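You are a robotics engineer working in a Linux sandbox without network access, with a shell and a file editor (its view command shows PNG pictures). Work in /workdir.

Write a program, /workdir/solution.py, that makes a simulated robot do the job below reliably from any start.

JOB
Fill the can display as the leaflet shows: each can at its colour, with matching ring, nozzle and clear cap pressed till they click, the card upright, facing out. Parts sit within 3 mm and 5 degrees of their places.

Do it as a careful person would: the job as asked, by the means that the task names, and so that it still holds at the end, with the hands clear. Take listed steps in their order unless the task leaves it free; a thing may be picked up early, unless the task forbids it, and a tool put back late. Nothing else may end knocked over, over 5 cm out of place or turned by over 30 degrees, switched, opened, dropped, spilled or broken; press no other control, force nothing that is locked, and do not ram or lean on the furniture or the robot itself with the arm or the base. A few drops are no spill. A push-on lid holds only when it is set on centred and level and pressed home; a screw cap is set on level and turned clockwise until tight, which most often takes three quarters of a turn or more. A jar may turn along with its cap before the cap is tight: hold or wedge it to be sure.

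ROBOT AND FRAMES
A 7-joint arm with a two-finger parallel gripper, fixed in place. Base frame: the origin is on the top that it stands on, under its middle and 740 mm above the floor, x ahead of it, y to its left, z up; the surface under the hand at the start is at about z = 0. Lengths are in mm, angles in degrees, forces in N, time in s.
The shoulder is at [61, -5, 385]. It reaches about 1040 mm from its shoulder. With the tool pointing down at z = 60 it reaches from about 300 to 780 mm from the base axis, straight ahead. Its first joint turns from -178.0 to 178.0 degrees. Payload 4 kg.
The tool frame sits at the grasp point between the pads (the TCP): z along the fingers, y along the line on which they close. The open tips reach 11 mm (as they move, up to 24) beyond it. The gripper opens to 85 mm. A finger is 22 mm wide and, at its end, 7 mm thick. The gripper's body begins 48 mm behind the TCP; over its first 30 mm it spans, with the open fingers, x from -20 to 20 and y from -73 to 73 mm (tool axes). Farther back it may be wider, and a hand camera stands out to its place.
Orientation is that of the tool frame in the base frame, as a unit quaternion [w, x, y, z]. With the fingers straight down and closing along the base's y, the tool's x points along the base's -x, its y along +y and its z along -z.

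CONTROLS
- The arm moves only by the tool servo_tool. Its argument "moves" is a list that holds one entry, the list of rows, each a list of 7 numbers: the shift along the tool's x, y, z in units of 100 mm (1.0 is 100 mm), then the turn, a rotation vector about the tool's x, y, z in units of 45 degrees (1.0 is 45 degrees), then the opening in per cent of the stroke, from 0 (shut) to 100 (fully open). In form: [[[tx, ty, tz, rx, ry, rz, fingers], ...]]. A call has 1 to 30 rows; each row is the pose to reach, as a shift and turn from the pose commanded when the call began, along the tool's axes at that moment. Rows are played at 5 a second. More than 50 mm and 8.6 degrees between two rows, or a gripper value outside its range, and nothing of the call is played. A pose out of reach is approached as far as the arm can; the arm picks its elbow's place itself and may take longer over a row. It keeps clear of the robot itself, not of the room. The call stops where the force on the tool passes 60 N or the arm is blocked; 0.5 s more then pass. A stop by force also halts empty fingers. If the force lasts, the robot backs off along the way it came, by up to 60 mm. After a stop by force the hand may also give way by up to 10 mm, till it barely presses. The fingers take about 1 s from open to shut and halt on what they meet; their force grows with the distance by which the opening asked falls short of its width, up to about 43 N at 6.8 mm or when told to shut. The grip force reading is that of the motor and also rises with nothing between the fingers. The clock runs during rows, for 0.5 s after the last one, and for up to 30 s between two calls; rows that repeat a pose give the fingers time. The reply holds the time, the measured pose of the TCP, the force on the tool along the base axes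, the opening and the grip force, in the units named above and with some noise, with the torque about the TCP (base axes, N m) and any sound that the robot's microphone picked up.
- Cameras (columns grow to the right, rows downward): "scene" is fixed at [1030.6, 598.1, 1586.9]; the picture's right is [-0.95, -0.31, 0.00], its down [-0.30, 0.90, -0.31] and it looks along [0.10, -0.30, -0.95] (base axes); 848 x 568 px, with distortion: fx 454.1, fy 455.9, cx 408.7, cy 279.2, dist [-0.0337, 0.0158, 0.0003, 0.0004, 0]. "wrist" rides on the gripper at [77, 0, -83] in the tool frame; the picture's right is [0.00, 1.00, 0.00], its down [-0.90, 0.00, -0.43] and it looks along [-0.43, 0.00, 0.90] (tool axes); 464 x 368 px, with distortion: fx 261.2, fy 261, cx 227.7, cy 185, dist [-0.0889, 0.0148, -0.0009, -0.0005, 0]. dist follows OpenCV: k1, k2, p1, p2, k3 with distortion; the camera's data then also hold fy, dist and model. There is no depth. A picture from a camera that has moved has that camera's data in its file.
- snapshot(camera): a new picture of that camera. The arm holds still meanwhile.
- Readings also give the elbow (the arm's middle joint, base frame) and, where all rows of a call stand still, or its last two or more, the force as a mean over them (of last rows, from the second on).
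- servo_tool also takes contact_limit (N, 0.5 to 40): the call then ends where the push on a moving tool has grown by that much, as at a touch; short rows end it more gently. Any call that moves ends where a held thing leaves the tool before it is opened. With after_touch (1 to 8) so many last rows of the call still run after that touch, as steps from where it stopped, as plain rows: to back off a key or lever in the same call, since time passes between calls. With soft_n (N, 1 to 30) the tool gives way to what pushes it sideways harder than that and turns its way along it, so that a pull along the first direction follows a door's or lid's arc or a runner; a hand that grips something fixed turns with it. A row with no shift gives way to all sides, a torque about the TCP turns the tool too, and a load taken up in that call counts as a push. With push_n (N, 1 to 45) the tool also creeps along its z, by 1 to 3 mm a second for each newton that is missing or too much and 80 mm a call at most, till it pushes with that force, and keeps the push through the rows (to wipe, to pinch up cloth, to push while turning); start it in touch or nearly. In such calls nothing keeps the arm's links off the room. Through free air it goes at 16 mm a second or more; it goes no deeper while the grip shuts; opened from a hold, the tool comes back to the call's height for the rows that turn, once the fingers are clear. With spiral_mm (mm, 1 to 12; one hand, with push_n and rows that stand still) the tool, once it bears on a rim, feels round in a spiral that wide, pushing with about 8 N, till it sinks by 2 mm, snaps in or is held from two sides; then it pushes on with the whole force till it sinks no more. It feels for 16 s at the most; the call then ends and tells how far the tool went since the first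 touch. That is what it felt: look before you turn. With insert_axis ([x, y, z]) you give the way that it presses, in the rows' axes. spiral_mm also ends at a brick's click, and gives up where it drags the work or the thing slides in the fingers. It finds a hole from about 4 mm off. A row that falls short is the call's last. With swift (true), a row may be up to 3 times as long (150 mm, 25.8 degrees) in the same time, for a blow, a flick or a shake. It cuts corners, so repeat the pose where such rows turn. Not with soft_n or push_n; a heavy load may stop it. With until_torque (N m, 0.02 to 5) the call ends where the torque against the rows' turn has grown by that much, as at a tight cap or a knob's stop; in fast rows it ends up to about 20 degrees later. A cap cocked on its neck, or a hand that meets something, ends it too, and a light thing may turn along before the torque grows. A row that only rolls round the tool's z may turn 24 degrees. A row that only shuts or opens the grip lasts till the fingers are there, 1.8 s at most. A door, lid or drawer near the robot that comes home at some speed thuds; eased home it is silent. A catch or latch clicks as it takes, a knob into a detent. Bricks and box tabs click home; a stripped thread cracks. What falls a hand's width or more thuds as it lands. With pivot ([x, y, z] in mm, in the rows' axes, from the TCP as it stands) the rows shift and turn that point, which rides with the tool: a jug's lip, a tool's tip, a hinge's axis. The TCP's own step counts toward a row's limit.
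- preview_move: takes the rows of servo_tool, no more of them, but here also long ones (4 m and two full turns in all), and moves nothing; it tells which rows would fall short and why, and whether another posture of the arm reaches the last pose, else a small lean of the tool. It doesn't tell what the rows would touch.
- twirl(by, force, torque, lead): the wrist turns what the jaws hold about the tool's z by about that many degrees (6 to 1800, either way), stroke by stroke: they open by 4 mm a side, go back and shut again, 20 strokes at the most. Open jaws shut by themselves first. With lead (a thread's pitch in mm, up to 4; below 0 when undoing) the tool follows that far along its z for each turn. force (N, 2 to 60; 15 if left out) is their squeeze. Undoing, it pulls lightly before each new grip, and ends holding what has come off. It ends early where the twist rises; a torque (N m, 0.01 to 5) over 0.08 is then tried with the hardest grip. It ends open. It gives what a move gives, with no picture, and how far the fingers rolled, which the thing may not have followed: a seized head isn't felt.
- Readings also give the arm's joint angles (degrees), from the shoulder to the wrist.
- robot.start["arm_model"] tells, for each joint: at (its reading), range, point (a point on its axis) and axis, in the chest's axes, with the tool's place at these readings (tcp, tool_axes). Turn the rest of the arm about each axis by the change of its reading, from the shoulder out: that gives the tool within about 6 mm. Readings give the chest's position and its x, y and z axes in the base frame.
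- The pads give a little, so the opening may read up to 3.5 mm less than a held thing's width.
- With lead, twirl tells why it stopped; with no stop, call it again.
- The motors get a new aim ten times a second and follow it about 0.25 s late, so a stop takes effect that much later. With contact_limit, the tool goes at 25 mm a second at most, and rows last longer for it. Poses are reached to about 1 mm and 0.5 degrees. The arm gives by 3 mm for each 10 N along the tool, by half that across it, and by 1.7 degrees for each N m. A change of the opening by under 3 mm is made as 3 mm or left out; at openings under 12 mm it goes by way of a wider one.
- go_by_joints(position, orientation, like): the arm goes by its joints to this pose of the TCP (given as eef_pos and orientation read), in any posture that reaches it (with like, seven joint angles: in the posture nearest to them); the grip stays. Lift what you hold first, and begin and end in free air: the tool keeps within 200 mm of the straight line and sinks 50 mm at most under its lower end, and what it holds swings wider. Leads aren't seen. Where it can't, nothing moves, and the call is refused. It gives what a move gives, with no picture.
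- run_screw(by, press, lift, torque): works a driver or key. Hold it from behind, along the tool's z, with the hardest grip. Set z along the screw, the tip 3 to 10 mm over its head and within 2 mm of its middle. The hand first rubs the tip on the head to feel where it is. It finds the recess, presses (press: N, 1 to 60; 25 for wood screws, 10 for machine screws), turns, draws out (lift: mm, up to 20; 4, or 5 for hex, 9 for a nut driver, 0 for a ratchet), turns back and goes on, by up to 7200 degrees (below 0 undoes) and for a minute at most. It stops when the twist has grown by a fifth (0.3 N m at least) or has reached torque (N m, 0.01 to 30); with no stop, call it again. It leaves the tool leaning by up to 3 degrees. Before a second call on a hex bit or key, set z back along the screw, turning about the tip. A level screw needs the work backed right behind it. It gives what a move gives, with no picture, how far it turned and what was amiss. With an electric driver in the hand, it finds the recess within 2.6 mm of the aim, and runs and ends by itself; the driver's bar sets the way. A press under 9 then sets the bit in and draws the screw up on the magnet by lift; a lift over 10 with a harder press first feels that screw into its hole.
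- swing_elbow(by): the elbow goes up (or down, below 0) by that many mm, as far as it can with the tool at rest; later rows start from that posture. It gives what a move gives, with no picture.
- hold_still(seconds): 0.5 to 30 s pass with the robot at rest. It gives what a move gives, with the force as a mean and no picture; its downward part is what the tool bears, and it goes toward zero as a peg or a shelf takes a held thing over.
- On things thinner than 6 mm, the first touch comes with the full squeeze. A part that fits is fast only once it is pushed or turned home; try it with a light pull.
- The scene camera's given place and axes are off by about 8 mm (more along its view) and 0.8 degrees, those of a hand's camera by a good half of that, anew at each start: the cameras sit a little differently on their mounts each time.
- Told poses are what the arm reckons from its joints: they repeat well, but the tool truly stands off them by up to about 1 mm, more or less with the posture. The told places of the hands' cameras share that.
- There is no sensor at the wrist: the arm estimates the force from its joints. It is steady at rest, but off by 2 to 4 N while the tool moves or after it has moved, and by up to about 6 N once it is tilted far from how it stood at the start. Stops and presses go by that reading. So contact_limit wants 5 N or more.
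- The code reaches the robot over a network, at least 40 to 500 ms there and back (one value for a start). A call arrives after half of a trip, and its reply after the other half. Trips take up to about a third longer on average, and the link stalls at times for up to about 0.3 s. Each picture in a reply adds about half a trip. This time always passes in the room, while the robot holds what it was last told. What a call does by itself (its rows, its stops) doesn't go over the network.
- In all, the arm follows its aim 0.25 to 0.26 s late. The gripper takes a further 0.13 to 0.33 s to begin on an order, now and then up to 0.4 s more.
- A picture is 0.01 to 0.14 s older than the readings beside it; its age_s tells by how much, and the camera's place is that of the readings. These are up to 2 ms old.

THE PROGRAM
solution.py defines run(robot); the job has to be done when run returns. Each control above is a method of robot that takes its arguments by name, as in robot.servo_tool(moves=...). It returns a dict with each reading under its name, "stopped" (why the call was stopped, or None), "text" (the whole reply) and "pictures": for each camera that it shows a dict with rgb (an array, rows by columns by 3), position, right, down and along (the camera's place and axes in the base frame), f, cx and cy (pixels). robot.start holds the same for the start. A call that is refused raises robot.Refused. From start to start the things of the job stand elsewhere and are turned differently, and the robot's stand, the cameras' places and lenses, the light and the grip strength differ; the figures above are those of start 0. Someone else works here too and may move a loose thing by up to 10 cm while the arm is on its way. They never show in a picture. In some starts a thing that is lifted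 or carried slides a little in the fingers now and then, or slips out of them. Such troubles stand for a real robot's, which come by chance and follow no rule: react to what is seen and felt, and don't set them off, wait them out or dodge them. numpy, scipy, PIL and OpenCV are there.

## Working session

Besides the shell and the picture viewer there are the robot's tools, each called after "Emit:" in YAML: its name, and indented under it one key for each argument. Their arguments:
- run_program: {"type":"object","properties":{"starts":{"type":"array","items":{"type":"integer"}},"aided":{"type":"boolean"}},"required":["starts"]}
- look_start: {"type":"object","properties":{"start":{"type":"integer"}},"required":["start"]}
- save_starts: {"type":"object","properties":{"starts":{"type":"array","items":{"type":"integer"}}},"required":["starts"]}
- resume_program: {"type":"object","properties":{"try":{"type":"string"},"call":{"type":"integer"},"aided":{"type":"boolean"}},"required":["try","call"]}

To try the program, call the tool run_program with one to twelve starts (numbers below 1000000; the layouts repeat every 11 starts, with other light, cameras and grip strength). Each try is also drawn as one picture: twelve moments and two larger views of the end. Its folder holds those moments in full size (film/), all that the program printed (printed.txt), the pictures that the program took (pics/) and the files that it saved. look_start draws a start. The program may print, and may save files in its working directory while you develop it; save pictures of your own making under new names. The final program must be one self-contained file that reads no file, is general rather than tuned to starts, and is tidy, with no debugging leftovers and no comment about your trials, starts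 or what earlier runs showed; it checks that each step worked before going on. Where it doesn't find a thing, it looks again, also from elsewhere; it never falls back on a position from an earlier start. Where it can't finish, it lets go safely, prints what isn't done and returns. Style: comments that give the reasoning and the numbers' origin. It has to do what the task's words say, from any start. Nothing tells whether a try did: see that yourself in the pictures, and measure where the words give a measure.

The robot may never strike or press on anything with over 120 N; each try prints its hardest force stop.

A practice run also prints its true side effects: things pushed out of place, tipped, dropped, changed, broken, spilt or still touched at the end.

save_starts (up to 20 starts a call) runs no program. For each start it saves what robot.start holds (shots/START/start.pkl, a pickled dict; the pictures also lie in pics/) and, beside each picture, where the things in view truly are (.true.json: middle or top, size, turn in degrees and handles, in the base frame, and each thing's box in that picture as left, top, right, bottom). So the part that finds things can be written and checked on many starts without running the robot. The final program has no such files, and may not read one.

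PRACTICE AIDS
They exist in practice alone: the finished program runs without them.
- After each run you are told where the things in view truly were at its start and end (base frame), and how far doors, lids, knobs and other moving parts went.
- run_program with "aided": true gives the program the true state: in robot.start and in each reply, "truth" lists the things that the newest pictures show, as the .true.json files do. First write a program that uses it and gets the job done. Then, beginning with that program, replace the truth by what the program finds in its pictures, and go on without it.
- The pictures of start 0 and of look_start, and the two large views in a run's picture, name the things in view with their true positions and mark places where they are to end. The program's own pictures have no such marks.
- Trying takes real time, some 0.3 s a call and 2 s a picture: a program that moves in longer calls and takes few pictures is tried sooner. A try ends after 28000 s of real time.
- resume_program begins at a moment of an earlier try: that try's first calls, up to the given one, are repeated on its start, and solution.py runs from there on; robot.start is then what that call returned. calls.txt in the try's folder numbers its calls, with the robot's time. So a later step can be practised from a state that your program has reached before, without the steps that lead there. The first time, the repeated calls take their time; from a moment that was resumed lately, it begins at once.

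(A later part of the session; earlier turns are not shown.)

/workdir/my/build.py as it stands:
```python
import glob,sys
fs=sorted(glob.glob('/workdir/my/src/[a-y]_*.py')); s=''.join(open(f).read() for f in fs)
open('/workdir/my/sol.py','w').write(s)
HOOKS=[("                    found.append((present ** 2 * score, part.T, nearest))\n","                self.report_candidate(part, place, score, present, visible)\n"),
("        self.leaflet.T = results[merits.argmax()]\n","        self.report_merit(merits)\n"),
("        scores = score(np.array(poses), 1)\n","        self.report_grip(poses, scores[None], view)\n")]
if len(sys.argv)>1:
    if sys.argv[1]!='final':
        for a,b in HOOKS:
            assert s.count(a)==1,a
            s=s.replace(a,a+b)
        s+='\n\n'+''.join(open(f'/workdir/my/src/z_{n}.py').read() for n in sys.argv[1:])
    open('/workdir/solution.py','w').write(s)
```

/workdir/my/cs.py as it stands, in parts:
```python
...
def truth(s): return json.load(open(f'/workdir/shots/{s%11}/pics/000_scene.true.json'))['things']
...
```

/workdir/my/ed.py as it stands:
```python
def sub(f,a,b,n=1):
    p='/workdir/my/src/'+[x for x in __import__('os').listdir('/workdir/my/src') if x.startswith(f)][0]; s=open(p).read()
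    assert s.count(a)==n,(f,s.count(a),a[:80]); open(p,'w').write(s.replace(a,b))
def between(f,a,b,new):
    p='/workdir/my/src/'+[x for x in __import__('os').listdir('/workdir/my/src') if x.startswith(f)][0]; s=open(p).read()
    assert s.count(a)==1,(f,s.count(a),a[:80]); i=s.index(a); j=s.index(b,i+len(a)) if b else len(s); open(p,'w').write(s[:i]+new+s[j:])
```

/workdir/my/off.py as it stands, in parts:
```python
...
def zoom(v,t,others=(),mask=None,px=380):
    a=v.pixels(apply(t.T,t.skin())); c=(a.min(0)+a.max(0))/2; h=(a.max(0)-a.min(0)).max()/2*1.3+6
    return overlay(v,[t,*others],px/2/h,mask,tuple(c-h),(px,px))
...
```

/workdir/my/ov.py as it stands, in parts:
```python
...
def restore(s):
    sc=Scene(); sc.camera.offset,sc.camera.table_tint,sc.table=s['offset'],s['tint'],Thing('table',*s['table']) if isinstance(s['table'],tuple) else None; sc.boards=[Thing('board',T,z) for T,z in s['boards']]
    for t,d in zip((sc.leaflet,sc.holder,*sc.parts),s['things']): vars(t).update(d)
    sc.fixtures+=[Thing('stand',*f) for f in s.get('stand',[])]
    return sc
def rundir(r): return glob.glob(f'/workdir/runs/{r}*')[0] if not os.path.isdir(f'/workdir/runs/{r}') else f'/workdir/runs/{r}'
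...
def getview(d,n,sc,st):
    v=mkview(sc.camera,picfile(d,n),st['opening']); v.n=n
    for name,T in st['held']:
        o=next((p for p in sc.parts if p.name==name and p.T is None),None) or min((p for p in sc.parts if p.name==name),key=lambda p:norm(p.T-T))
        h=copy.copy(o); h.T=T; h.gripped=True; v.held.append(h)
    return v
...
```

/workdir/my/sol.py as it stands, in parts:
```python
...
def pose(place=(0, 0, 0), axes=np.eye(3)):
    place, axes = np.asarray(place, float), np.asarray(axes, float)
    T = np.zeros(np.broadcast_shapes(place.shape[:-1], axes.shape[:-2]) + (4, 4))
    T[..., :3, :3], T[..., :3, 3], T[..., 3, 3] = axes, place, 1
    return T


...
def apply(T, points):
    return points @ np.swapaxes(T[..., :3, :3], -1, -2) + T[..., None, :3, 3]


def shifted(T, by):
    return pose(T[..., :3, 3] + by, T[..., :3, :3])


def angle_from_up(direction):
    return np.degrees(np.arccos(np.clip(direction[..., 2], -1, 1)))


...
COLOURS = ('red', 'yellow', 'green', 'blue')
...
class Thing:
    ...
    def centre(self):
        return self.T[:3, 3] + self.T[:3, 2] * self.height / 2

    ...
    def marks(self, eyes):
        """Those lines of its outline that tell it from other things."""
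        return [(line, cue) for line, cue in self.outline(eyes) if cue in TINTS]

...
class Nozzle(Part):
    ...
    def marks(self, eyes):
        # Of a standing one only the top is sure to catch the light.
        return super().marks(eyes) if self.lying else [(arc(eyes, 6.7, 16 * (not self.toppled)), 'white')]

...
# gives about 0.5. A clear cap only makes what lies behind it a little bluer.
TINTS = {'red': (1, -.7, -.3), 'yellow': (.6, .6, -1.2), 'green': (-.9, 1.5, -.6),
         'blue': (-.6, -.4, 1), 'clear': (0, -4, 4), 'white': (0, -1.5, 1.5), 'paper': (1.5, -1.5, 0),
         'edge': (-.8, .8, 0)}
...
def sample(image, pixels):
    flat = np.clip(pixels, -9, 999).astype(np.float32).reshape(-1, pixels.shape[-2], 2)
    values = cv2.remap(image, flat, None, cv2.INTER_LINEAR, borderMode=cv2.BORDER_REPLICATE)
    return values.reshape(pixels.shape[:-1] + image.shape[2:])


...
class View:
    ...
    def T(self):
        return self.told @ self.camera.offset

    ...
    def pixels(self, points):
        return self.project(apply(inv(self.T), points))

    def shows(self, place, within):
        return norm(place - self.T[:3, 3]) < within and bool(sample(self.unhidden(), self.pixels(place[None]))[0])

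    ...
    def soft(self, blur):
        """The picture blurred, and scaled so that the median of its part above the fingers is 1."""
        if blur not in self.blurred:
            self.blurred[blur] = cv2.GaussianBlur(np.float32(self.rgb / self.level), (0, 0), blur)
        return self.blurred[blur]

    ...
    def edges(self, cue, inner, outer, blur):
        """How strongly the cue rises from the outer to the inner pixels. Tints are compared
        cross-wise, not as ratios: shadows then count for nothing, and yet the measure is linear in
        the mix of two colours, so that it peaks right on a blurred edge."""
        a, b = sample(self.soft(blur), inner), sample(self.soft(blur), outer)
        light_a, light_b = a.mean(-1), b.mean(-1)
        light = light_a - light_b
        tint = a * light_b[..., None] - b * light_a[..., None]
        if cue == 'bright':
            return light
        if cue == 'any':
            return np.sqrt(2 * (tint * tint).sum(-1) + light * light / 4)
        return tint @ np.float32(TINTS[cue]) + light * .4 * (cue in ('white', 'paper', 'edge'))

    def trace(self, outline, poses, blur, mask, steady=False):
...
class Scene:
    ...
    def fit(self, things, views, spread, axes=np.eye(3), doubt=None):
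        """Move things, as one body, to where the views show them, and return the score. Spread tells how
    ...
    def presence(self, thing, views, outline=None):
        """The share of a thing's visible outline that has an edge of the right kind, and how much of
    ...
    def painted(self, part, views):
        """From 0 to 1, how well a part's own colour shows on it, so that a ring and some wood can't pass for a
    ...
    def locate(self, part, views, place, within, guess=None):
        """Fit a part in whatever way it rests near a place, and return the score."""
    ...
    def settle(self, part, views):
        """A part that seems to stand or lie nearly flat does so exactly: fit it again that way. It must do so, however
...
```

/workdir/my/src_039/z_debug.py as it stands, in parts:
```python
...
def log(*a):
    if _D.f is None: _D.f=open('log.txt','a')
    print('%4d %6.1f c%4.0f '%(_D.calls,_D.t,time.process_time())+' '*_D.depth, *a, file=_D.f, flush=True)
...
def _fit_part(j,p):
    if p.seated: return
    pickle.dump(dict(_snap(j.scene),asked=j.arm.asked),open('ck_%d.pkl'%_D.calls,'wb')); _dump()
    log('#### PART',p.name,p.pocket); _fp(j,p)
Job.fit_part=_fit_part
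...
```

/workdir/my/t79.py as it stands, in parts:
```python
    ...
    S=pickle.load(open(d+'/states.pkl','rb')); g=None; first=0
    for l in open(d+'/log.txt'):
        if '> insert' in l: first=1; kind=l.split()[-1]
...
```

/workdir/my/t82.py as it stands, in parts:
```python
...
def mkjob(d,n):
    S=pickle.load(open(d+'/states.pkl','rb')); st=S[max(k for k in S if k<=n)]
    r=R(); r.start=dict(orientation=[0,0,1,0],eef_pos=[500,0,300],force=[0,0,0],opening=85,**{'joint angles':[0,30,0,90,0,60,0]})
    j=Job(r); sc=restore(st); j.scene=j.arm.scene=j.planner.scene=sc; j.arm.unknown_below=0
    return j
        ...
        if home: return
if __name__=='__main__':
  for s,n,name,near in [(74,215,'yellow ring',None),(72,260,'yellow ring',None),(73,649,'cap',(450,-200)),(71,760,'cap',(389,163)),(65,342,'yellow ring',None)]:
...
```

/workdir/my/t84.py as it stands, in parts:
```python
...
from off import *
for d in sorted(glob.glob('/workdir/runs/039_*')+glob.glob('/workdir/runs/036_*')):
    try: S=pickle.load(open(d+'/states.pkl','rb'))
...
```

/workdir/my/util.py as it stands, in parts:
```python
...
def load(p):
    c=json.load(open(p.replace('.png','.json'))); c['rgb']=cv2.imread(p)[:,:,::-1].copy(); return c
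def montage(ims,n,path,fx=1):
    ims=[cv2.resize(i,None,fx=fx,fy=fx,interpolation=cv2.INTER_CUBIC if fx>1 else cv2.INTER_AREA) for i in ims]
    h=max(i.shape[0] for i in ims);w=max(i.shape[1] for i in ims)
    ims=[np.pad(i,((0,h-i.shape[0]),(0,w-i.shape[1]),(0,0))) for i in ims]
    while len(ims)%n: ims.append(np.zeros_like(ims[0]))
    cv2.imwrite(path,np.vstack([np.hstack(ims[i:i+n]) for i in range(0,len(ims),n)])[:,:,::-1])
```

View /workdir/my/a.png

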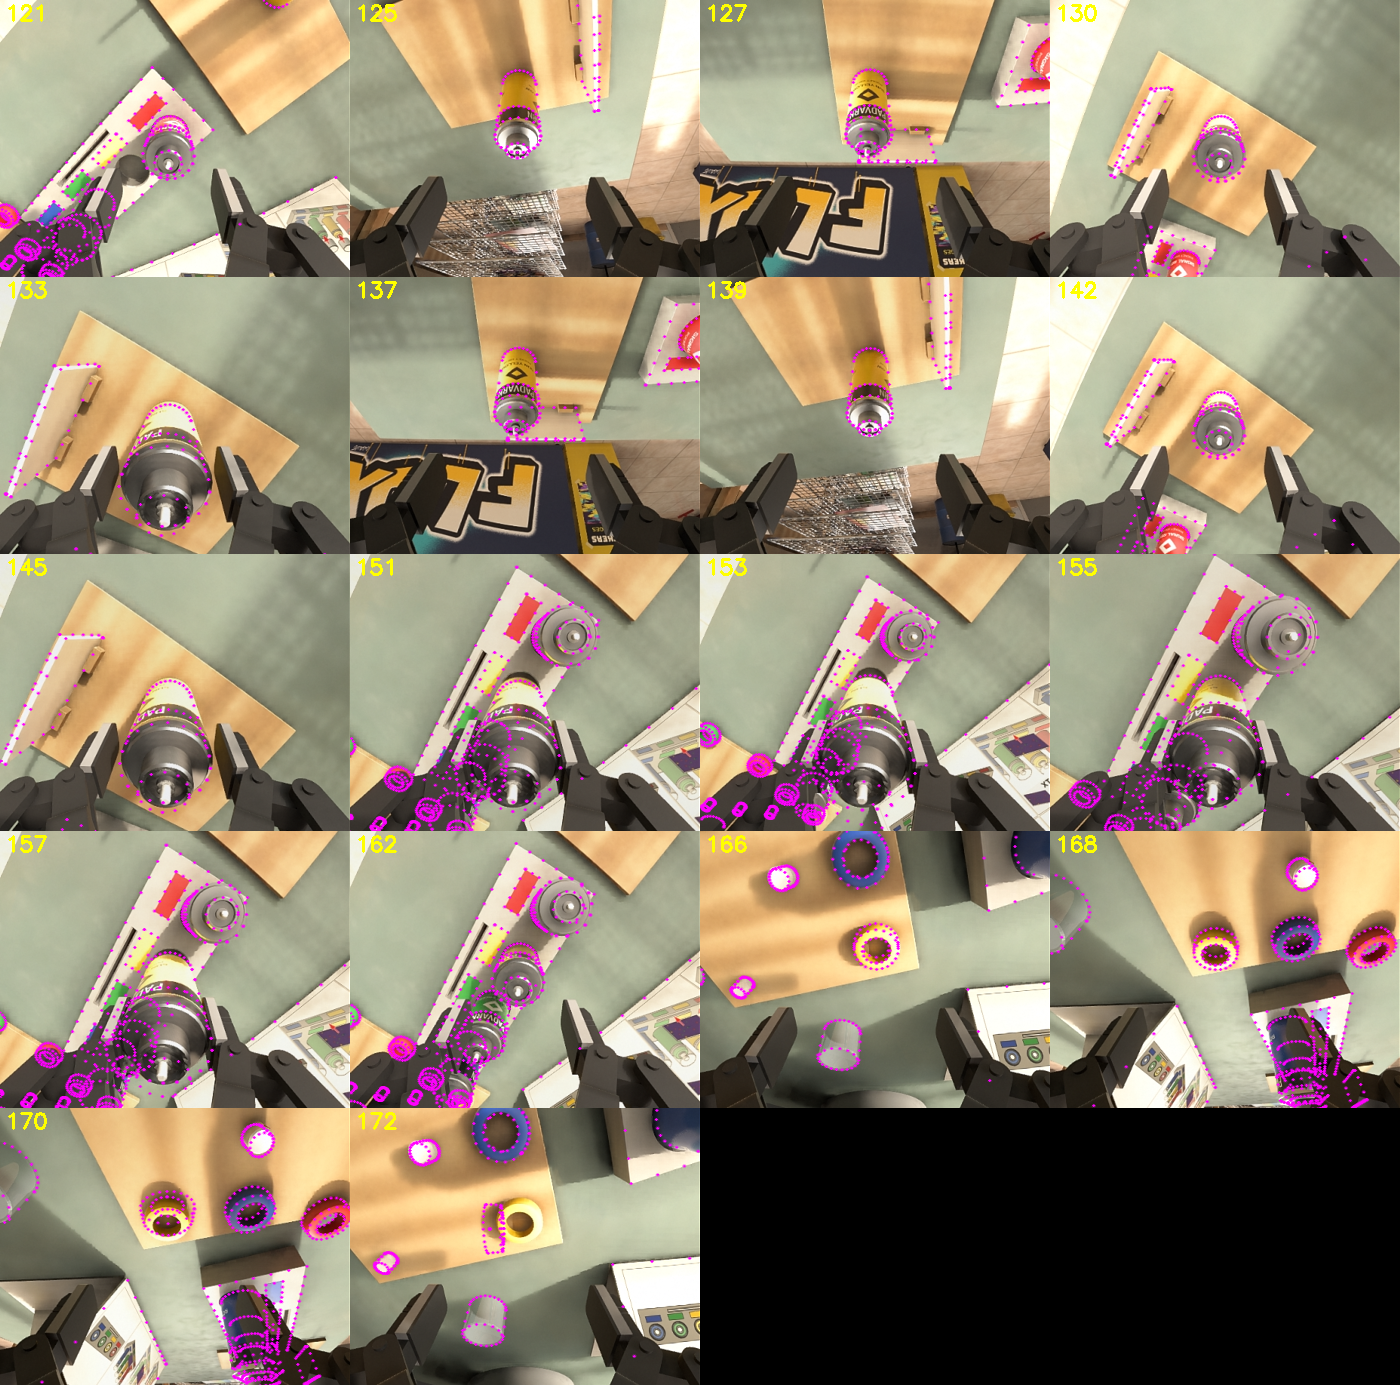

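```bash
cd /workdir/my && cat off.py | head -60; cat > t86.py <<'E'
from t82 import *
d=rundir('040_start92'); S=pickle.load(open(d+'/states.pkl','rb'))
j=mkjob(d,166); sc=j.scene; p=sc.parts[5]
ims=[]
ns=[n for n in sorted(S)]
p.T=pose([337.6,194,8])
for n in ns:
    if n>262: break
    v=getview(d,n,sc,S[n])
    if v.shows(p.centre,420):
        px=v.pixels(p.centre[None])[0]; r=int(45*261/norm(v.T[:3,3]-p.centre))
        im=cv2.getRectSubPix(v.rgb,(2*r,2*r),tuple(map(float,px))); im=cv2.resize(im,(230,230),interpolation=cv2.INTER_CUBIC)
        pr=sc.presence(p,[v])
        cv2.putText(im,'%d p%.2f c%.2f'%(n,pr[0],sc.painted(p,[v])),(5,20),0,.55,(0,0,255),2); ims.append(im)
montage(ims[:24],6,'/workdir/my/a.png')
E
python t86.py
```

```text
import sys,glob,json,time,os,subprocess; sys.path.insert(0,'/workdir/my')
os.environ['OMP_NUM_THREADS']=os.environ['OPENBLAS_NUM_THREADS']='1'
import cv2; cv2.setNumThreads(1)
subprocess.run([sys.executable,'/workdir/my/build.py'])
from sol import *
from util import load,montage
np.set_printoptions(suppress=True,precision=1,linewidth=170)
def truth(s): return json.load(open(f'/workdir/shots/{s%11}/pics/000_scene.true.json'))['things']
def mkview(cam,f,op=85):
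    v=View(cam,load(f),op); v.name=f; return v
def overlay(v,things,k=1.,mask=None,box=None,size=None):
    box=box or (0,0); size=size or (int(464*k),int(368*k))
    rgb=v.rgb if mask is None else np.uint8(v.rgb*(.55+.45*mask[...,None]))
    im=cv2.warpAffine(rgb,np.array([[k,0,-k*box[0]],[0,k,-k*box[1]]],float),size,flags=cv2.INTER_CUBIC)
    for t in things:
        if t.T is None: continue
        e=apply(inv(t.T),v.T[None,:3,3])
        for P,c in (t.outline(e) if hasattr(t,'outline') else [(rectangle(0,0,*t.size,(12,12)),0)]):
            for p in (v.pixels(apply(t.T,P.reshape(-1,3)))-box)*k:
                if abs(p).max()<3000: cv2.circle(im,(int(p[0]*8),int(p[1]*8)),7,(255,0,255) if c else (0,255,255),-1,cv2.LINE_AA,3)
    return im
def zoom(v,t,others=(),mask=None,px=380):
    a=v.pixels(apply(t.T,t.skin())); c=(a.min(0)+a.max(0))/2; h=(a.max(0)-a.min(0)).max()/2*1.3+6
    return overlay(v,[t,*others],px/2/h,mask,tuple(c-h),(px,px))
def errs(sc,s):
    out=[]
    for t in truth(s):
        n=t['name'].replace(' pocket','').replace(' colour','').replace('spray ','').replace('clear over','').replace('can display ','').replace('display ','')
        c=[p for p in sc.known() if p.name==n]
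        if not c: out.append(f'{n} MISSING'); continue
        p=min(c,key=lambda p:norm(p.centre-t['centre'])); e=norm(p.centre-t['centre']); dt=angle_from_up(p.T[:3,2])-t['tilt']
        dy=(np.degrees(np.arctan2(p.T[1,0],p.T[0,0]))-t['yaw']+180)%360-180 if not p.round else 0
        if e>3 or abs(dt)>4 or abs(dy)>2: out.append(f'{n} {p.centre-t["centre"]} dt{dt:.0f} dy{dy:.0f}')
    return out
```

View /workdir/my/a.png

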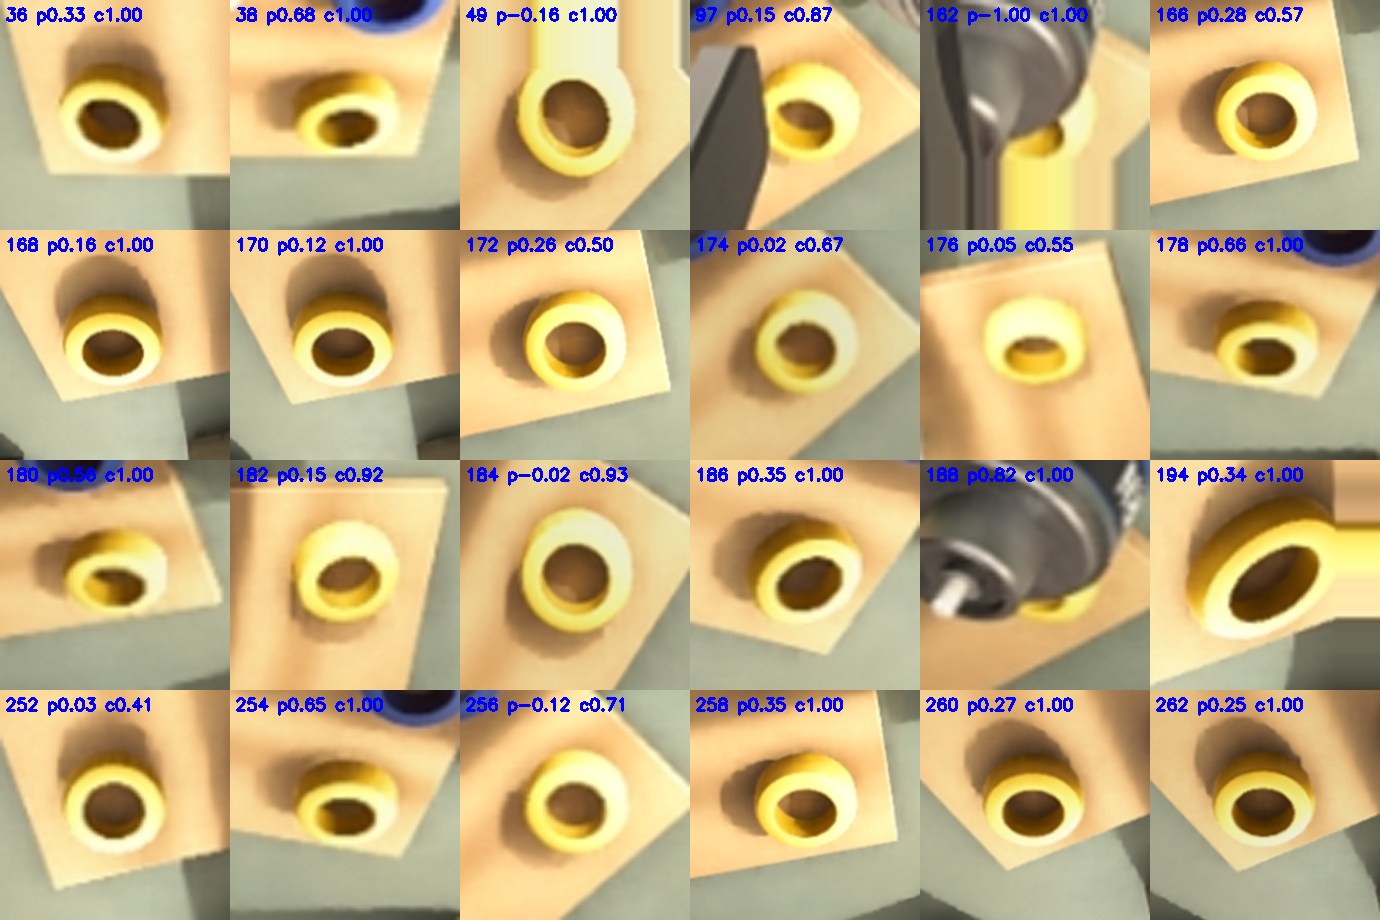

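```bash
cd /workdir/my && cat > t87.py <<'E'
from t82 import *
import re,sol
def cases(pats,names):
    for d in sorted(sum([glob.glob('/workdir/runs/'+p) for p in pats],[])):
        if not os.path.exists(d+'/states.pkl'): continue
        L=open(d+'/log.txt').read().splitlines(); S=pickle.load(open(d+'/states.pkl','rb')); s=int(d.split('start')[1])
        for name in names:
            i=next((i for i,l in enumerate(L) if '#### PART '+name in l),None)
            if i is None: continue
            ns=[]
            for l in L[i:]:
                if ' pic ' in l: ns.append(int(l.split()[0]))
                if len(ns)==2: break
            if not all(n in S for n in ns): continue
            yield d,s,name,ns,S
def tname(t): return t['name'].replace(' pocket','').replace(' colour','').replace('spray ','').replace('clear over','').replace('can display ','').replace('display ','')
if __name__=='__main__':
  W=[(.6,.6,-1.2),(0,1.3,-1.3),(-.35,1.55,-1.2),(-.65,1.75,-1.1)]
  R=[]
  for d,s,name,ns,S in cases(['036_*','039_*','040_*'],sys.argv[1:]):
    sc=restore(S[ns[-1]]); vs=[getview(d,n,sc,S[n]) for n in ns]
    p=next(p for p in sc.parts if p.name==name)
    tr={tname(t):t for t in truth(s)}
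    if name not in tr or p.T is None: continue
    c=np.array(tr[name]['centre'])
    if norm(p.centre-c)>25: continue
    off=np.median([q.centre-tr[q.name]['centre'] for q in sc.parts if type(q)==type(p) and q is not p and q.T is not None and not q.seated and q.name in tr and norm(q.centre-tr[q.name]['centre'])<4] or [np.zeros(3)],0)*[1,1,0]
    T0=p.T; out=''; row=[]
    for w in W:
        sol.TINTS['yellow']=w; p.T=shifted(T0,np.array([2,-2,0]))
        sc.locate(p,vs,p.centre,8+p.height/10,p.T); pr=sc.presence(p,vs)[0]; sc.settle(p,vs)
        e=norm((p.centre-c-off)[:2]); row.append((e,pr)); out+=' | e%.1f t%2.0f p%.2f'%(e,angle_from_up(p.T[:3,2])-tr[name]['tilt'],pr)
    print(d[-11:],name,out,'c%.2f'%sc.painted(p,vs),flush=True); R.append(row)
  R=np.array(R); np.set_printoptions(precision=2); print('err mean',R[...,0].mean(0),'max',R[...,0].max(0),'pres mean',R[...,1].mean(0),'min',R[...,1].min(0))
E
(python t87.py "yellow ring" > o1.txt 2>&1 &) ; sleep 2; python t87.py "yellow can" > o2.txt 2>&1; sleep 5; cat o1.txt o2.txt
```

```text
036_start44 yellow ring  | e0.4 t 0 p0.87 | e0.4 t 0 p0.86 | e0.4 t 0 p0.85 | e0.4 t 0 p0.81 c1.00
036_start45 yellow ring  | e0.2 t 0 p0.99 | e0.3 t 0 p0.99 | e0.3 t 0 p0.99 | e0.3 t 0 p0.98 c1.00
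036_start46 yellow ring  | e0.6 t-1 p0.94 | e0.6 t-1 p0.93 | e0.6 t-1 p0.91 | e0.7 t-1 p0.88 c1.00
036_start47 yellow ring  | e0.9 t 0 p0.96 | e0.9 t 0 p0.95 | e0.9 t 0 p0.93 | e0.9 t 0 p0.92 c1.00
036_start48 yellow ring  | e0.2 t 0 p0.97 | e0.2 t 0 p0.97 | e0.2 t 0 p0.95 | e0.2 t 0 p0.93 c1.00
036_start49 yellow ring  | e0.2 t 0 p0.96 | e0.2 t 0 p0.97 | e0.2 t 0 p0.96 | e0.2 t 0 p0.96 c1.00
036_start50 yellow ring  | e0.2 t 0 p0.98 | e0.2 t 0 p0.98 | e0.2 t 0 p0.96 | e0.2 t 0 p0.95 c1.00
036_start51 yellow ring  | e0.8 t 0 p0.90 | e0.9 t 0 p0.91 | e0.9 t 0 p0.90 | e0.9 t 0 p0.88 c1.00
036_start52 yellow ring  | e0.3 t-1 p0.99 | e0.4 t 0 p0.97 | e0.4 t 0 p0.96 | e0.5 t 1 p0.94 c1.00
036_start53 yellow ring  | e0.9 t 0 p0.98 | e0.8 t 0 p0.97 | e0.8 t 0 p0.97 | e0.7 t 0 p0.95 c1.00
036_start54 yellow ring  | e0.9 t 0 p0.92 | e0.9 t 0 p0.92 | e0.9 t 0 p0.92 | e0.9 t 0 p0.91 c1.00
036_start55 yellow ring  | e0.3 t 0 p0.95 | e0.3 t 0 p0.94 | e0.3 t 0 p0.91 | e0.3 t 0 p0.88 c1.00
039_start76 yellow ring  | e0.2 t 0 p0.92 | e0.2 t 0 p0.91 | e0.2 t 0 p0.91 | e0.2 t 0 p0.90 c1.00
039_start77 yellow ring  | e0.3 t 0 p0.86 | e0.3 t 0 p0.85 | e0.3 t 0 p0.83 | e0.2 t 0 p0.81 c1.00
039_start78 yellow ring  | e0.2 t 0 p0.99 | e0.1 t 0 p0.99 | e0.1 t 0 p0.98 | e0.1 t 0 p0.97 c1.00
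039_start79 yellow ring  | e0.4 t 1 p0.97 | e0.4 t 0 p0.97 | e0.4 t 0 p0.96 | e0.4 t 0 p0.94 c1.00
039_start80 yellow ring  | e0.4 t 0 p0.89 | e0.4 t 0 p0.93 | e0.4 t 0 p0.92 | e0.4 t 0 p0.90 c1.00
039_start81 yellow ring  | e0.3 t 0 p0.81 | e0.3 t 0 p0.89 | e0.3 t 0 p0.80 | e0.3 t 0 p0.85 c1.00
039_start82 yellow ring  | e1.1 t 0 p0.95 | e1.1 t 0 p0.98 | e1.1 t 0 p0.97 | e1.1 t 0 p0.95 c1.00
039_start83 yellow ring  | e0.2 t 0 p0.99 | e0.2 t 0 p0.98 | e0.2 t 0 p0.97 | e0.2 t 0 p0.96 c1.00
039_start84 yellow ring  | e0.8 t 0 p0.60 | e0.6 t 0 p0.72 | e0.5 t 0 p0.79 | e0.4 t 0 p0.86 c1.00
039_start85 yellow ring  | e0.7 t 1 p0.96 | e0.8 t 1 p0.95 | e0.8 t 1 p0.93 | e0.8 t 1 p0.91 c1.00
039_start87 yellow ring  | e1.3 t 0 p0.91 | e1.2 t 0 p0.92 | e1.1 t 0 p0.91 | e1.1 t 0 p0.90 c1.00
040_start88 yellow ring  | e0.2 t 0 p0.87 | e0.2 t 0 p0.87 | e0.2 t 0 p0.85 | e0.2 t 0 p0.82 c1.00
040_start89 yellow ring  | e0.3 t 0 p0.99 | e0.3 t 0 p0.99 | e0.3 t 0 p0.98 | e0.3 t 0 p0.97 c1.00
040_start90 yellow ring  | e1.2 t 1 p0.98 | e1.2 t 1 p0.97 | e1.2 t 2 p0.95 | e1.2 t 2 p0.92 c1.00
040_start91 yellow ring  | e0.8 t 0 p0.93 | e0.7 t 0 p0.94 | e0.8 t 0 p0.93 | e0.7 t 0 p0.92 c1.00
040_start92 yellow ring  | e0.9 t 0 p0.52 | e0.9 t 0 p0.59 | e0.8 t 0 p0.61 | e0.6 t 0 p0.60 c1.00
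040_start93 yellow ring  | e0.4 t 0 p0.71 | e0.3 t 0 p0.82 | e0.3 t 0 p0.83 | e0.3 t 0 p0.84 c1.00
040_start94 yellow ring  | e0.3 t 0 p0.99 | e0.2 t 0 p0.98 | e0.2 t 0 p0.97 | e0.3 t 0 p0.95 c1.00
040_start95 yellow ring  | e0.6 t 0 p0.91 | e0.6 t 0 p0.93 | e0.6 t 0 p0.92 | e0.6 t 0 p0.91 c1.00
040_start96 yellow ring  | e0.7 t 0 p0.98 | e0.7 t 0 p0.96 | e0.8 t 0 p0.95 | e0.8 t 0 p0.93 c1.00
040_start97 yellow ring  | e0.2 t 0 p0.99 | e0.2 t 0 p0.98 | e0.2 t 0 p0.97 | e0.2 t 0 p0.95 c1.00
040_start98 yellow ring  | e0.8 t 0 p0.90 | e0.8 t 0 p0.91 | e0.8 t 0 p0.91 | e0.7 t 0 p0.90 c1.00
040_start99 yellow ring  | e0.5 t 0 p0.86 | e0.5 t 0 p0.85 | e0.5 t 0 p0.83 | e0.5 t 0 p0.81 c1.00
err mean [0.54 0.52 0.52 0.51] max [1.33 1.2  1.2  1.22] pres mean [0.91 0.92 0.91 0.9 ] min [0.52 0.59 0.61 0.6 ]
036_start44 yellow can  | e0.9 t 0 p0.85 | e0.9 t 0 p0.86 | e0.8 t 0 p0.85 | e0.8 t 0 p0.84 c1.00
036_start45 yellow can  | e0.1 t 0 p0.78 | e0.1 t 0 p0.78 | e0.1 t 0 p0.78 | e0.2 t 0 p0.77 c1.00
036_start46 yellow can  | e1.7 t 0 p0.77 | e1.6 t 0 p0.78 | e1.5 t 0 p0.78 | e1.5 t 0 p0.77 c1.00
036_start47 yellow can  | e0.2 t 0 p0.83 | e0.2 t 0 p0.83 | e0.2 t 0 p0.83 | e0.3 t 0 p0.82 c1.00
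036_start48 yellow can  | e0.2 t 0 p0.81 | e0.2 t 0 p0.84 | e0.2 t 0 p0.84 | e0.2 t 0 p0.83 c1.00
036_start49 yellow can  | e0.9 t 0 p0.72 | e0.9 t 0 p0.72 | e0.9 t 0 p0.71 | e0.8 t 0 p0.68 c1.00
036_start50 yellow can  | e1.1 t 0 p0.89 | e1.1 t 0 p0.90 | e1.1 t 0 p0.90 | e1.1 t 0 p0.89 c1.00
036_start51 yellow can  | e0.7 t 0 p0.86 | e0.7 t 0 p0.85 | e0.7 t 0 p0.84 | e0.7 t 0 p0.78 c1.00
036_start52 yellow can  | e0.4 t 0 p0.82 | e0.5 t 0 p0.82 | e0.5 t 0 p0.82 | e0.6 t 0 p0.81 c1.00
036_start53 yellow can  | e1.9 t 0 p0.90 | e2.0 t 0 p0.91 | e2.0 t 0 p0.91 | e2.1 t 0 p0.87 c1.00
036_start54 yellow can  | e1.1 t 0 p0.92 | e1.1 t 0 p0.93 | e1.1 t 0 p0.92 | e1.2 t 0 p0.88 c1.00
036_start55 yellow can  | e0.9 t 0 p0.88 | e0.9 t 0 p0.89 | e0.9 t 0 p0.88 | e0.9 t 0 p0.87 c1.00
039_start76 yellow can  | e0.8 t 0 p0.84 | e0.9 t 0 p0.84 | e1.0 t 0 p0.83 | e1.0 t 0 p0.78 c1.00
039_start77 yellow can  | e0.6 t 0 p0.87 | e0.6 t 0 p0.88 | e0.6 t 0 p0.87 | e0.6 t 0 p0.85 c1.00
039_start78 yellow can  | e1.2 t 0 p0.77 | e1.1 t 0 p0.74 | e1.1 t 0 p0.74 | e1.1 t 0 p0.73 c1.00
039_start79 yellow can  | e0.5 t 0 p0.80 | e0.5 t 0 p0.81 | e0.6 t 0 p0.81 | e0.6 t 0 p0.80 c1.00
039_start80 yellow can  | e1.3 t 0 p0.86 | e1.3 t 0 p0.86 | e1.3 t 0 p0.85 | e1.3 t 0 p0.84 c1.00
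039_start81 yellow can  | e0.2 t 0 p0.77 | e0.2 t 0 p0.83 | e0.2 t 0 p0.84 | e0.2 t 0 p0.83 c1.00
039_start82 yellow can  | e0.9 t 0 p0.82 | e0.9 t 0 p0.82 | e0.9 t 0 p0.80 | e0.9 t 0 p0.78 c1.00
039_start83 yellow can  | e0.4 t 0 p0.89 | e0.4 t 0 p0.90 | e0.3 t 0 p0.90 | e0.6 t 0 p0.88 c1.00
039_start84 yellow can  | e1.2 t 0 p0.77 | e1.2 t 0 p0.79 | e1.2 t 0 p0.79 | e1.2 t 0 p0.76 c1.00
039_start85 yellow can  | e0.3 t 0 p0.76 | e0.3 t 0 p0.76 | e0.3 t 0 p0.75 | e0.3 t 0 p0.75 c1.00
039_start87 yellow can  | e0.8 t 0 p0.89 | e0.8 t 0 p0.89 | e0.8 t 0 p0.87 | e0.9 t 0 p0.82 c1.00
040_start88 yellow can  | e1.2 t 0 p0.87 | e1.2 t 0 p0.88 | e1.1 t 0 p0.87 | e1.1 t 0 p0.85 c1.00
040_start89 yellow can  | e0.2 t 0 p0.77 | e0.2 t 0 p0.77 | e0.2 t 0 p0.77 | e0.2 t 0 p0.77 c1.00
040_start90 yellow can  | e0.6 t 0 p0.79 | e0.6 t 0 p0.80 | e0.4 t 0 p0.79 | e0.4 t 0 p0.78 c1.00
040_start91 yellow can  | e0.2 t 0 p0.83 | e0.2 t 0 p0.84 | e0.1 t 0 p0.84 | e0.1 t 0 p0.82 c1.00
040_start92 yellow can  | e1.9 t 0 p0.72 | e1.7 t 0 p0.75 | e1.7 t 0 p0.75 | e1.6 t 0 p0.75 c1.00
040_start93 yellow can  | e1.2 t 0 p0.75 | e1.2 t 0 p0.75 | e1.2 t 0 p0.74 | e1.2 t 0 p0.71 c1.00
040_start94 yellow can  | e0.6 t 0 p0.93 | e0.6 t 0 p0.93 | e0.8 t 0 p0.93 | e0.8 t 0 p0.92 c1.00
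040_start95 yellow can  | e0.7 t 0 p0.92 | e0.7 t 0 p0.93 | e0.7 t 0 p0.91 | e0.7 t 0 p0.89 c1.00
040_start96 yellow can  | e0.9 t 0 p0.82 | e0.8 t 0 p0.82 | e0.8 t 0 p0.82 | e0.8 t 0 p0.82 c1.00
040_start97 yellow can  | e1.2 t 0 p0.91 | e1.2 t 0 p0.93 | e1.3 t 0 p0.93 | e1.3 t 0 p0.90 c1.00
040_start98 yellow can  | e0.3 t 0 p0.89 | e0.3 t 0 p0.89 | e0.3 t 0 p0.87 | e0.4 t 0 p0.82 c1.00
040_start99 yellow can  | e0.7 t 0 p0.87 | e0.7 t 0 p0.88 | e0.7 t 0 p0.87 | e0.7 t 0 p0.86 c1.00
err mean [0.8  0.8  0.79 0.81] max [1.93 1.97 1.97 2.06] pres mean [0.83 0.84 0.83 0.82] min [0.72 0.72 0.71 0.68]
```

```bash
cd /workdir/my && cat > t88.py <<'E'
from t82 import *
import sol
sol.TINTS['yellow']=(-.5,1.65,-1.15)
d=rundir('040_start92'); S=pickle.load(open(d+'/states.pkl','rb'))
j=mkjob(d,166); sc=j.scene; p=sc.parts[5]
vs=[getview(d,n,sc,S[n]) for n in (166,168)]
p.T=pose([337.6,194,8]); sc.fit([p],vs,[1,1,0,0,0,0]); print(p.centre)
for v in vs:
    print(v.level)
    e=apply(inv(p.T),v.T[None,:3,3])
    for line,cue in p.marks(e):
        px=v.pixels(apply(p.T,line))[0]; st=np.diff(px,axis=0); mid=(px[1:]+px[:-1])/2; L=norm(st,axis=1); inw=st[:,::-1]*[1.4,-1.4]/L[:,None]
        a,b=[sample(v.soft(1.4),(mid+k*inw)[None])[0]*v.level for k in (1,-1)]
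        s=v.edges(cue,(mid+inw)[None],(mid-inw)[None],1.4)[0]
        for r in zip(L,a,b,s): print('  %.1f'%r[0],r[1].round(),r[2].round(),'%.2f'%r[3])
        print()
montage([zoom(v,p,px=600) for v in vs],2,'a.png')
E
python t88.py
```

```text
[337.4 194.3  14. ]
166.0
  6.6 [255. 253. 215.] [251. 232. 176.] -0.14
  6.8 [254. 252. 200.] [241. 214. 149.] -0.09
  7.0 [254. 250. 165.] [242. 210. 128.] 0.03
  7.3 [253. 243. 125.] [240. 203. 108.] 0.18
  7.5 [253. 223.  92.] [242. 195.  98.] 0.27
  7.6 [240. 186.  53.] [232. 177.  87.] 0.31
  7.6 [197. 143.  39.] [207. 157.  84.] 0.23
  7.5 [167. 115.  36.] [198. 149.  86.] 0.16
  7.3 [149. 100.  32.] [140.  98.  50.] 0.07
  7.0 [143.  96.  32.] [121.  84.  44.] 0.06
  6.8 [143.  98.  30.] [118.  83.  43.] 0.08
  6.6 [168. 122.  34.] [121.  84.  41.] 0.11
  2.5 [196. 153.  47.] [133.  94.  42.] 0.13
  2.6 [210. 168.  54.] [142. 101.  44.] 0.14
  2.7 [216. 175.  58.] [146. 105.  46.] 0.15
  7.2 [223. 181.  62.] [155. 113.  52.] 0.17
  7.2 [217. 177.  68.] [164. 124.  67.] 0.20
  7.3 [225. 189.  80.] [176. 135.  76.] 0.22
  7.4 [238. 209. 103.] [233. 194. 123.] 0.30
  7.5 [254. 234. 133.] [254. 222. 149.] 0.29
  7.6 [254. 241. 146.] [254. 223. 149.] 0.24
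  7.6 [254. 245. 159.] [254. 229. 156.] 0.17
  7.6 [254. 248. 176.] [253. 231. 163.] 0.07
  7.4 [255. 250. 187.] [254. 234. 168.] 0.00
  7.3 [254. 252. 199.] [253. 238. 176.] -0.06
  7.2 [255. 254. 216.] [253. 242. 192.] -0.10
  7.2 [255. 254. 225.] [254. 246. 204.] -0.10
  2.7 [255. 255. 226.] [254. 247. 206.] -0.12
  2.6 [255. 255. 226.] [254. 246. 203.] -0.13
  2.5 [255. 254. 224.] [253. 242. 196.] -0.13

  9.1 [106.  65.  13.] [87. 57. 25.] 0.03
  9.3 [117.  74.  13.] [97. 65. 28.] 0.05
  9.3 [158. 110.  18.] [120.  81.  29.] 0.09
  9.0 [240. 194.  63.] [183. 137.  59.] 0.18

154.0
  5.7 [192. 141.  61.] [226. 177. 113.] 0.21
  6.0 [176. 126.  56.] [215. 167. 107.] 0.16
  6.5 [136.  92.  35.] [152. 113.  68.] 0.09
  7.0 [105.  70.  21.] [104.  75.  43.] 0.06
  7.4 [94. 61. 13.] [91. 64. 32.] 0.05
  7.7 [93. 61. 11.] [90. 63. 30.] 0.05
  7.7 [100.  66.  12.] [98. 69. 33.] 0.06
  7.4 [110.  73.  14.] [104.  73.  34.] 0.07
  7.0 [116.  77.  15.] [115.  81.  39.] 0.08
  6.5 [136.  92.  19.] [132.  94.  43.] 0.09
  6.0 [158. 108.  26.] [151. 108.  50.] 0.11
  5.7 [180. 128.  34.] [179. 132.  65.] 0.17
  3.6 [215. 175.  64.] [208. 160.  78.] 0.23
  3.7 [242. 219. 103.] [224. 182.  89.] 0.17
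  3.8 [250. 239. 131.] [234. 203. 111.] 0.13
  5.9 [253. 248. 154.] [249. 227. 146.] 0.16
  6.1 [254. 251. 173.] [254. 239. 171.] 0.15
  6.4 [255. 252. 190.] [254. 243. 183.] 0.04
  6.8 [255. 251. 203.] [254. 241. 185.] -0.07
  7.1 [254. 251. 206.] [253. 241. 185.] -0.12
  7.2 [254. 249. 206.] [252. 238. 183.] -0.11
  7.2 [253. 247. 208.] [245. 232. 181.] -0.12
  7.0 [252. 241. 203.] [242. 223. 171.] -0.14
  6.7 [251. 233. 194.] [247. 213. 155.] -0.16
  6.4 [252. 234. 188.] [250. 210. 148.] -0.11
  6.0 [250. 231. 176.] [248. 208. 145.] -0.04
  5.8 [251. 233. 156.] [249. 211. 141.] 0.12
  3.8 [249. 223. 124.] [244. 199. 122.] 0.24
  3.7 [236. 197.  90.] [237. 188. 110.] 0.30
  3.6 [215. 165.  68.] [232. 182. 112.] 0.29

  7.3 [97. 60.  6.] [78. 48. 13.] 0.03
  7.7 [85. 52.  6.] [71. 45. 16.] 0.03
  7.7 [75. 46.  8.] [71. 47. 21.] 0.02
  7.3 [84. 52. 10.] [78. 51. 24.] 0.03
```

View /workdir/my/a.png

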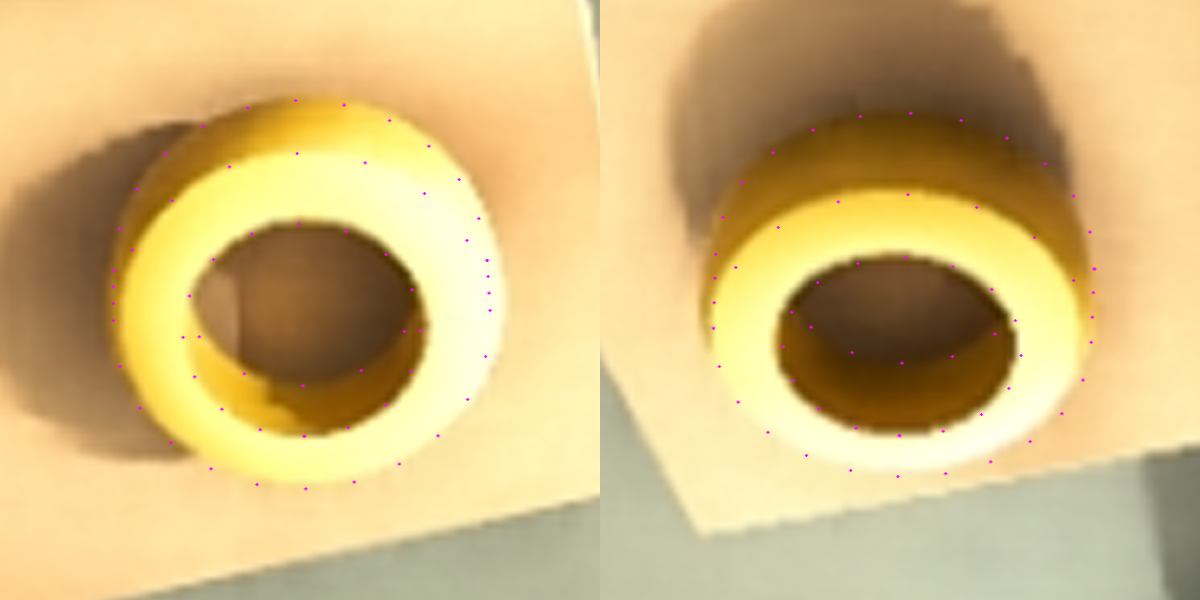

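```bash
cd /workdir/my && cat > e42.py <<'E'
from ed import *
sub('d',"'yellow': (.6, .6, -1.2)","'yellow': (-.2, 1.4, -1.2)")
sub('d','''        return tint @ np.float32(TINTS[cue]) + light * .4 * (cue in ('white', 'paper', 'edge'))
''','''        rise = tint @ np.float32(TINTS[cue])
        if cue in COLOURS:
            # Near the camera's limit of 255 a colour is bleached, and only its brightness is left to go by.
            bleached = np.clip((a[..., 1] * self.level - 225) / 20, 0, 1)
            return rise + bleached * np.maximum(1.5 * light - rise, 0)
        return rise + light * .4 * (cue != 'clear')
''')
E
python e42.py; sed -i 's/W=\[(.6,.6,-1.2),(0,1.3,-1.3),(-.35,1.55,-1.2),(-.65,1.75,-1.1)\]/W=[(.6,.6,-1.2),(-.2,1.4,-1.2)]/' t87.py
(python t87.py "yellow ring" "red ring" > o1.txt 2>&1 &) ; sleep 2; python t87.py "yellow can" "green can"> o2.txt 2>&1; sleep 8; grep "yellow\|err" o1.txt | awk '$0~/start(8[0-4]|9[23])/ || /err/'; grep "yellow\|err" o2.txt | awk '$0~/start(8[0-4]|9[23])/ || /err/'; python t86.py
```

```text
039_start80 yellow ring  | e0.4 t 0 p0.89 | e0.4 t 0 p0.93 c1.00
039_start81 yellow ring  | e0.4 t 0 p0.95 | e0.3 t 0 p0.93 c1.00
039_start82 yellow ring  | e1.0 t 0 p0.95 | e1.0 t 0 p0.97 c1.00
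039_start83 yellow ring  | e0.2 t 0 p0.99 | e0.2 t 0 p0.98 c1.00
039_start84 yellow ring  | e1.0 t 0 p0.81 | e0.7 t 0 p0.88 c1.00
040_start92 yellow ring  | e0.6 t 0 p0.87 | e0.5 t 0 p0.88 c1.00
040_start93 yellow ring  | e0.6 t 0 p0.80 | e0.4 t 0 p0.90 c1.00
err mean [0.59 0.58] max [1.79 1.82] pres mean [0.95 0.95] min [0.8  0.83]
039_start80 yellow can  | e1.3 t 0 p0.85 | e1.3 t 0 p0.86 c1.00
039_start81 yellow can  | e0.2 t 0 p0.77 | e0.2 t 0 p0.84 c1.00
039_start82 yellow can  | e0.8 t 0 p0.82 | e0.9 t 0 p0.81 c1.00
039_start83 yellow can  | e0.4 t 0 p0.89 | e0.3 t 0 p0.89 c1.00
039_start84 yellow can  | e0.6 t 0 p0.79 | e0.7 t 0 p0.80 c1.00
040_start92 yellow can  | e1.0 t 0 p0.74 | e1.0 t 0 p0.75 c1.00
040_start93 yellow can  | e1.2 t 0 p0.75 | e1.2 t 0 p0.74 c1.00
err mean [0.77 0.78] max [1.93 1.97] pres mean [0.83 0.83] min [0.67 0.67]
```

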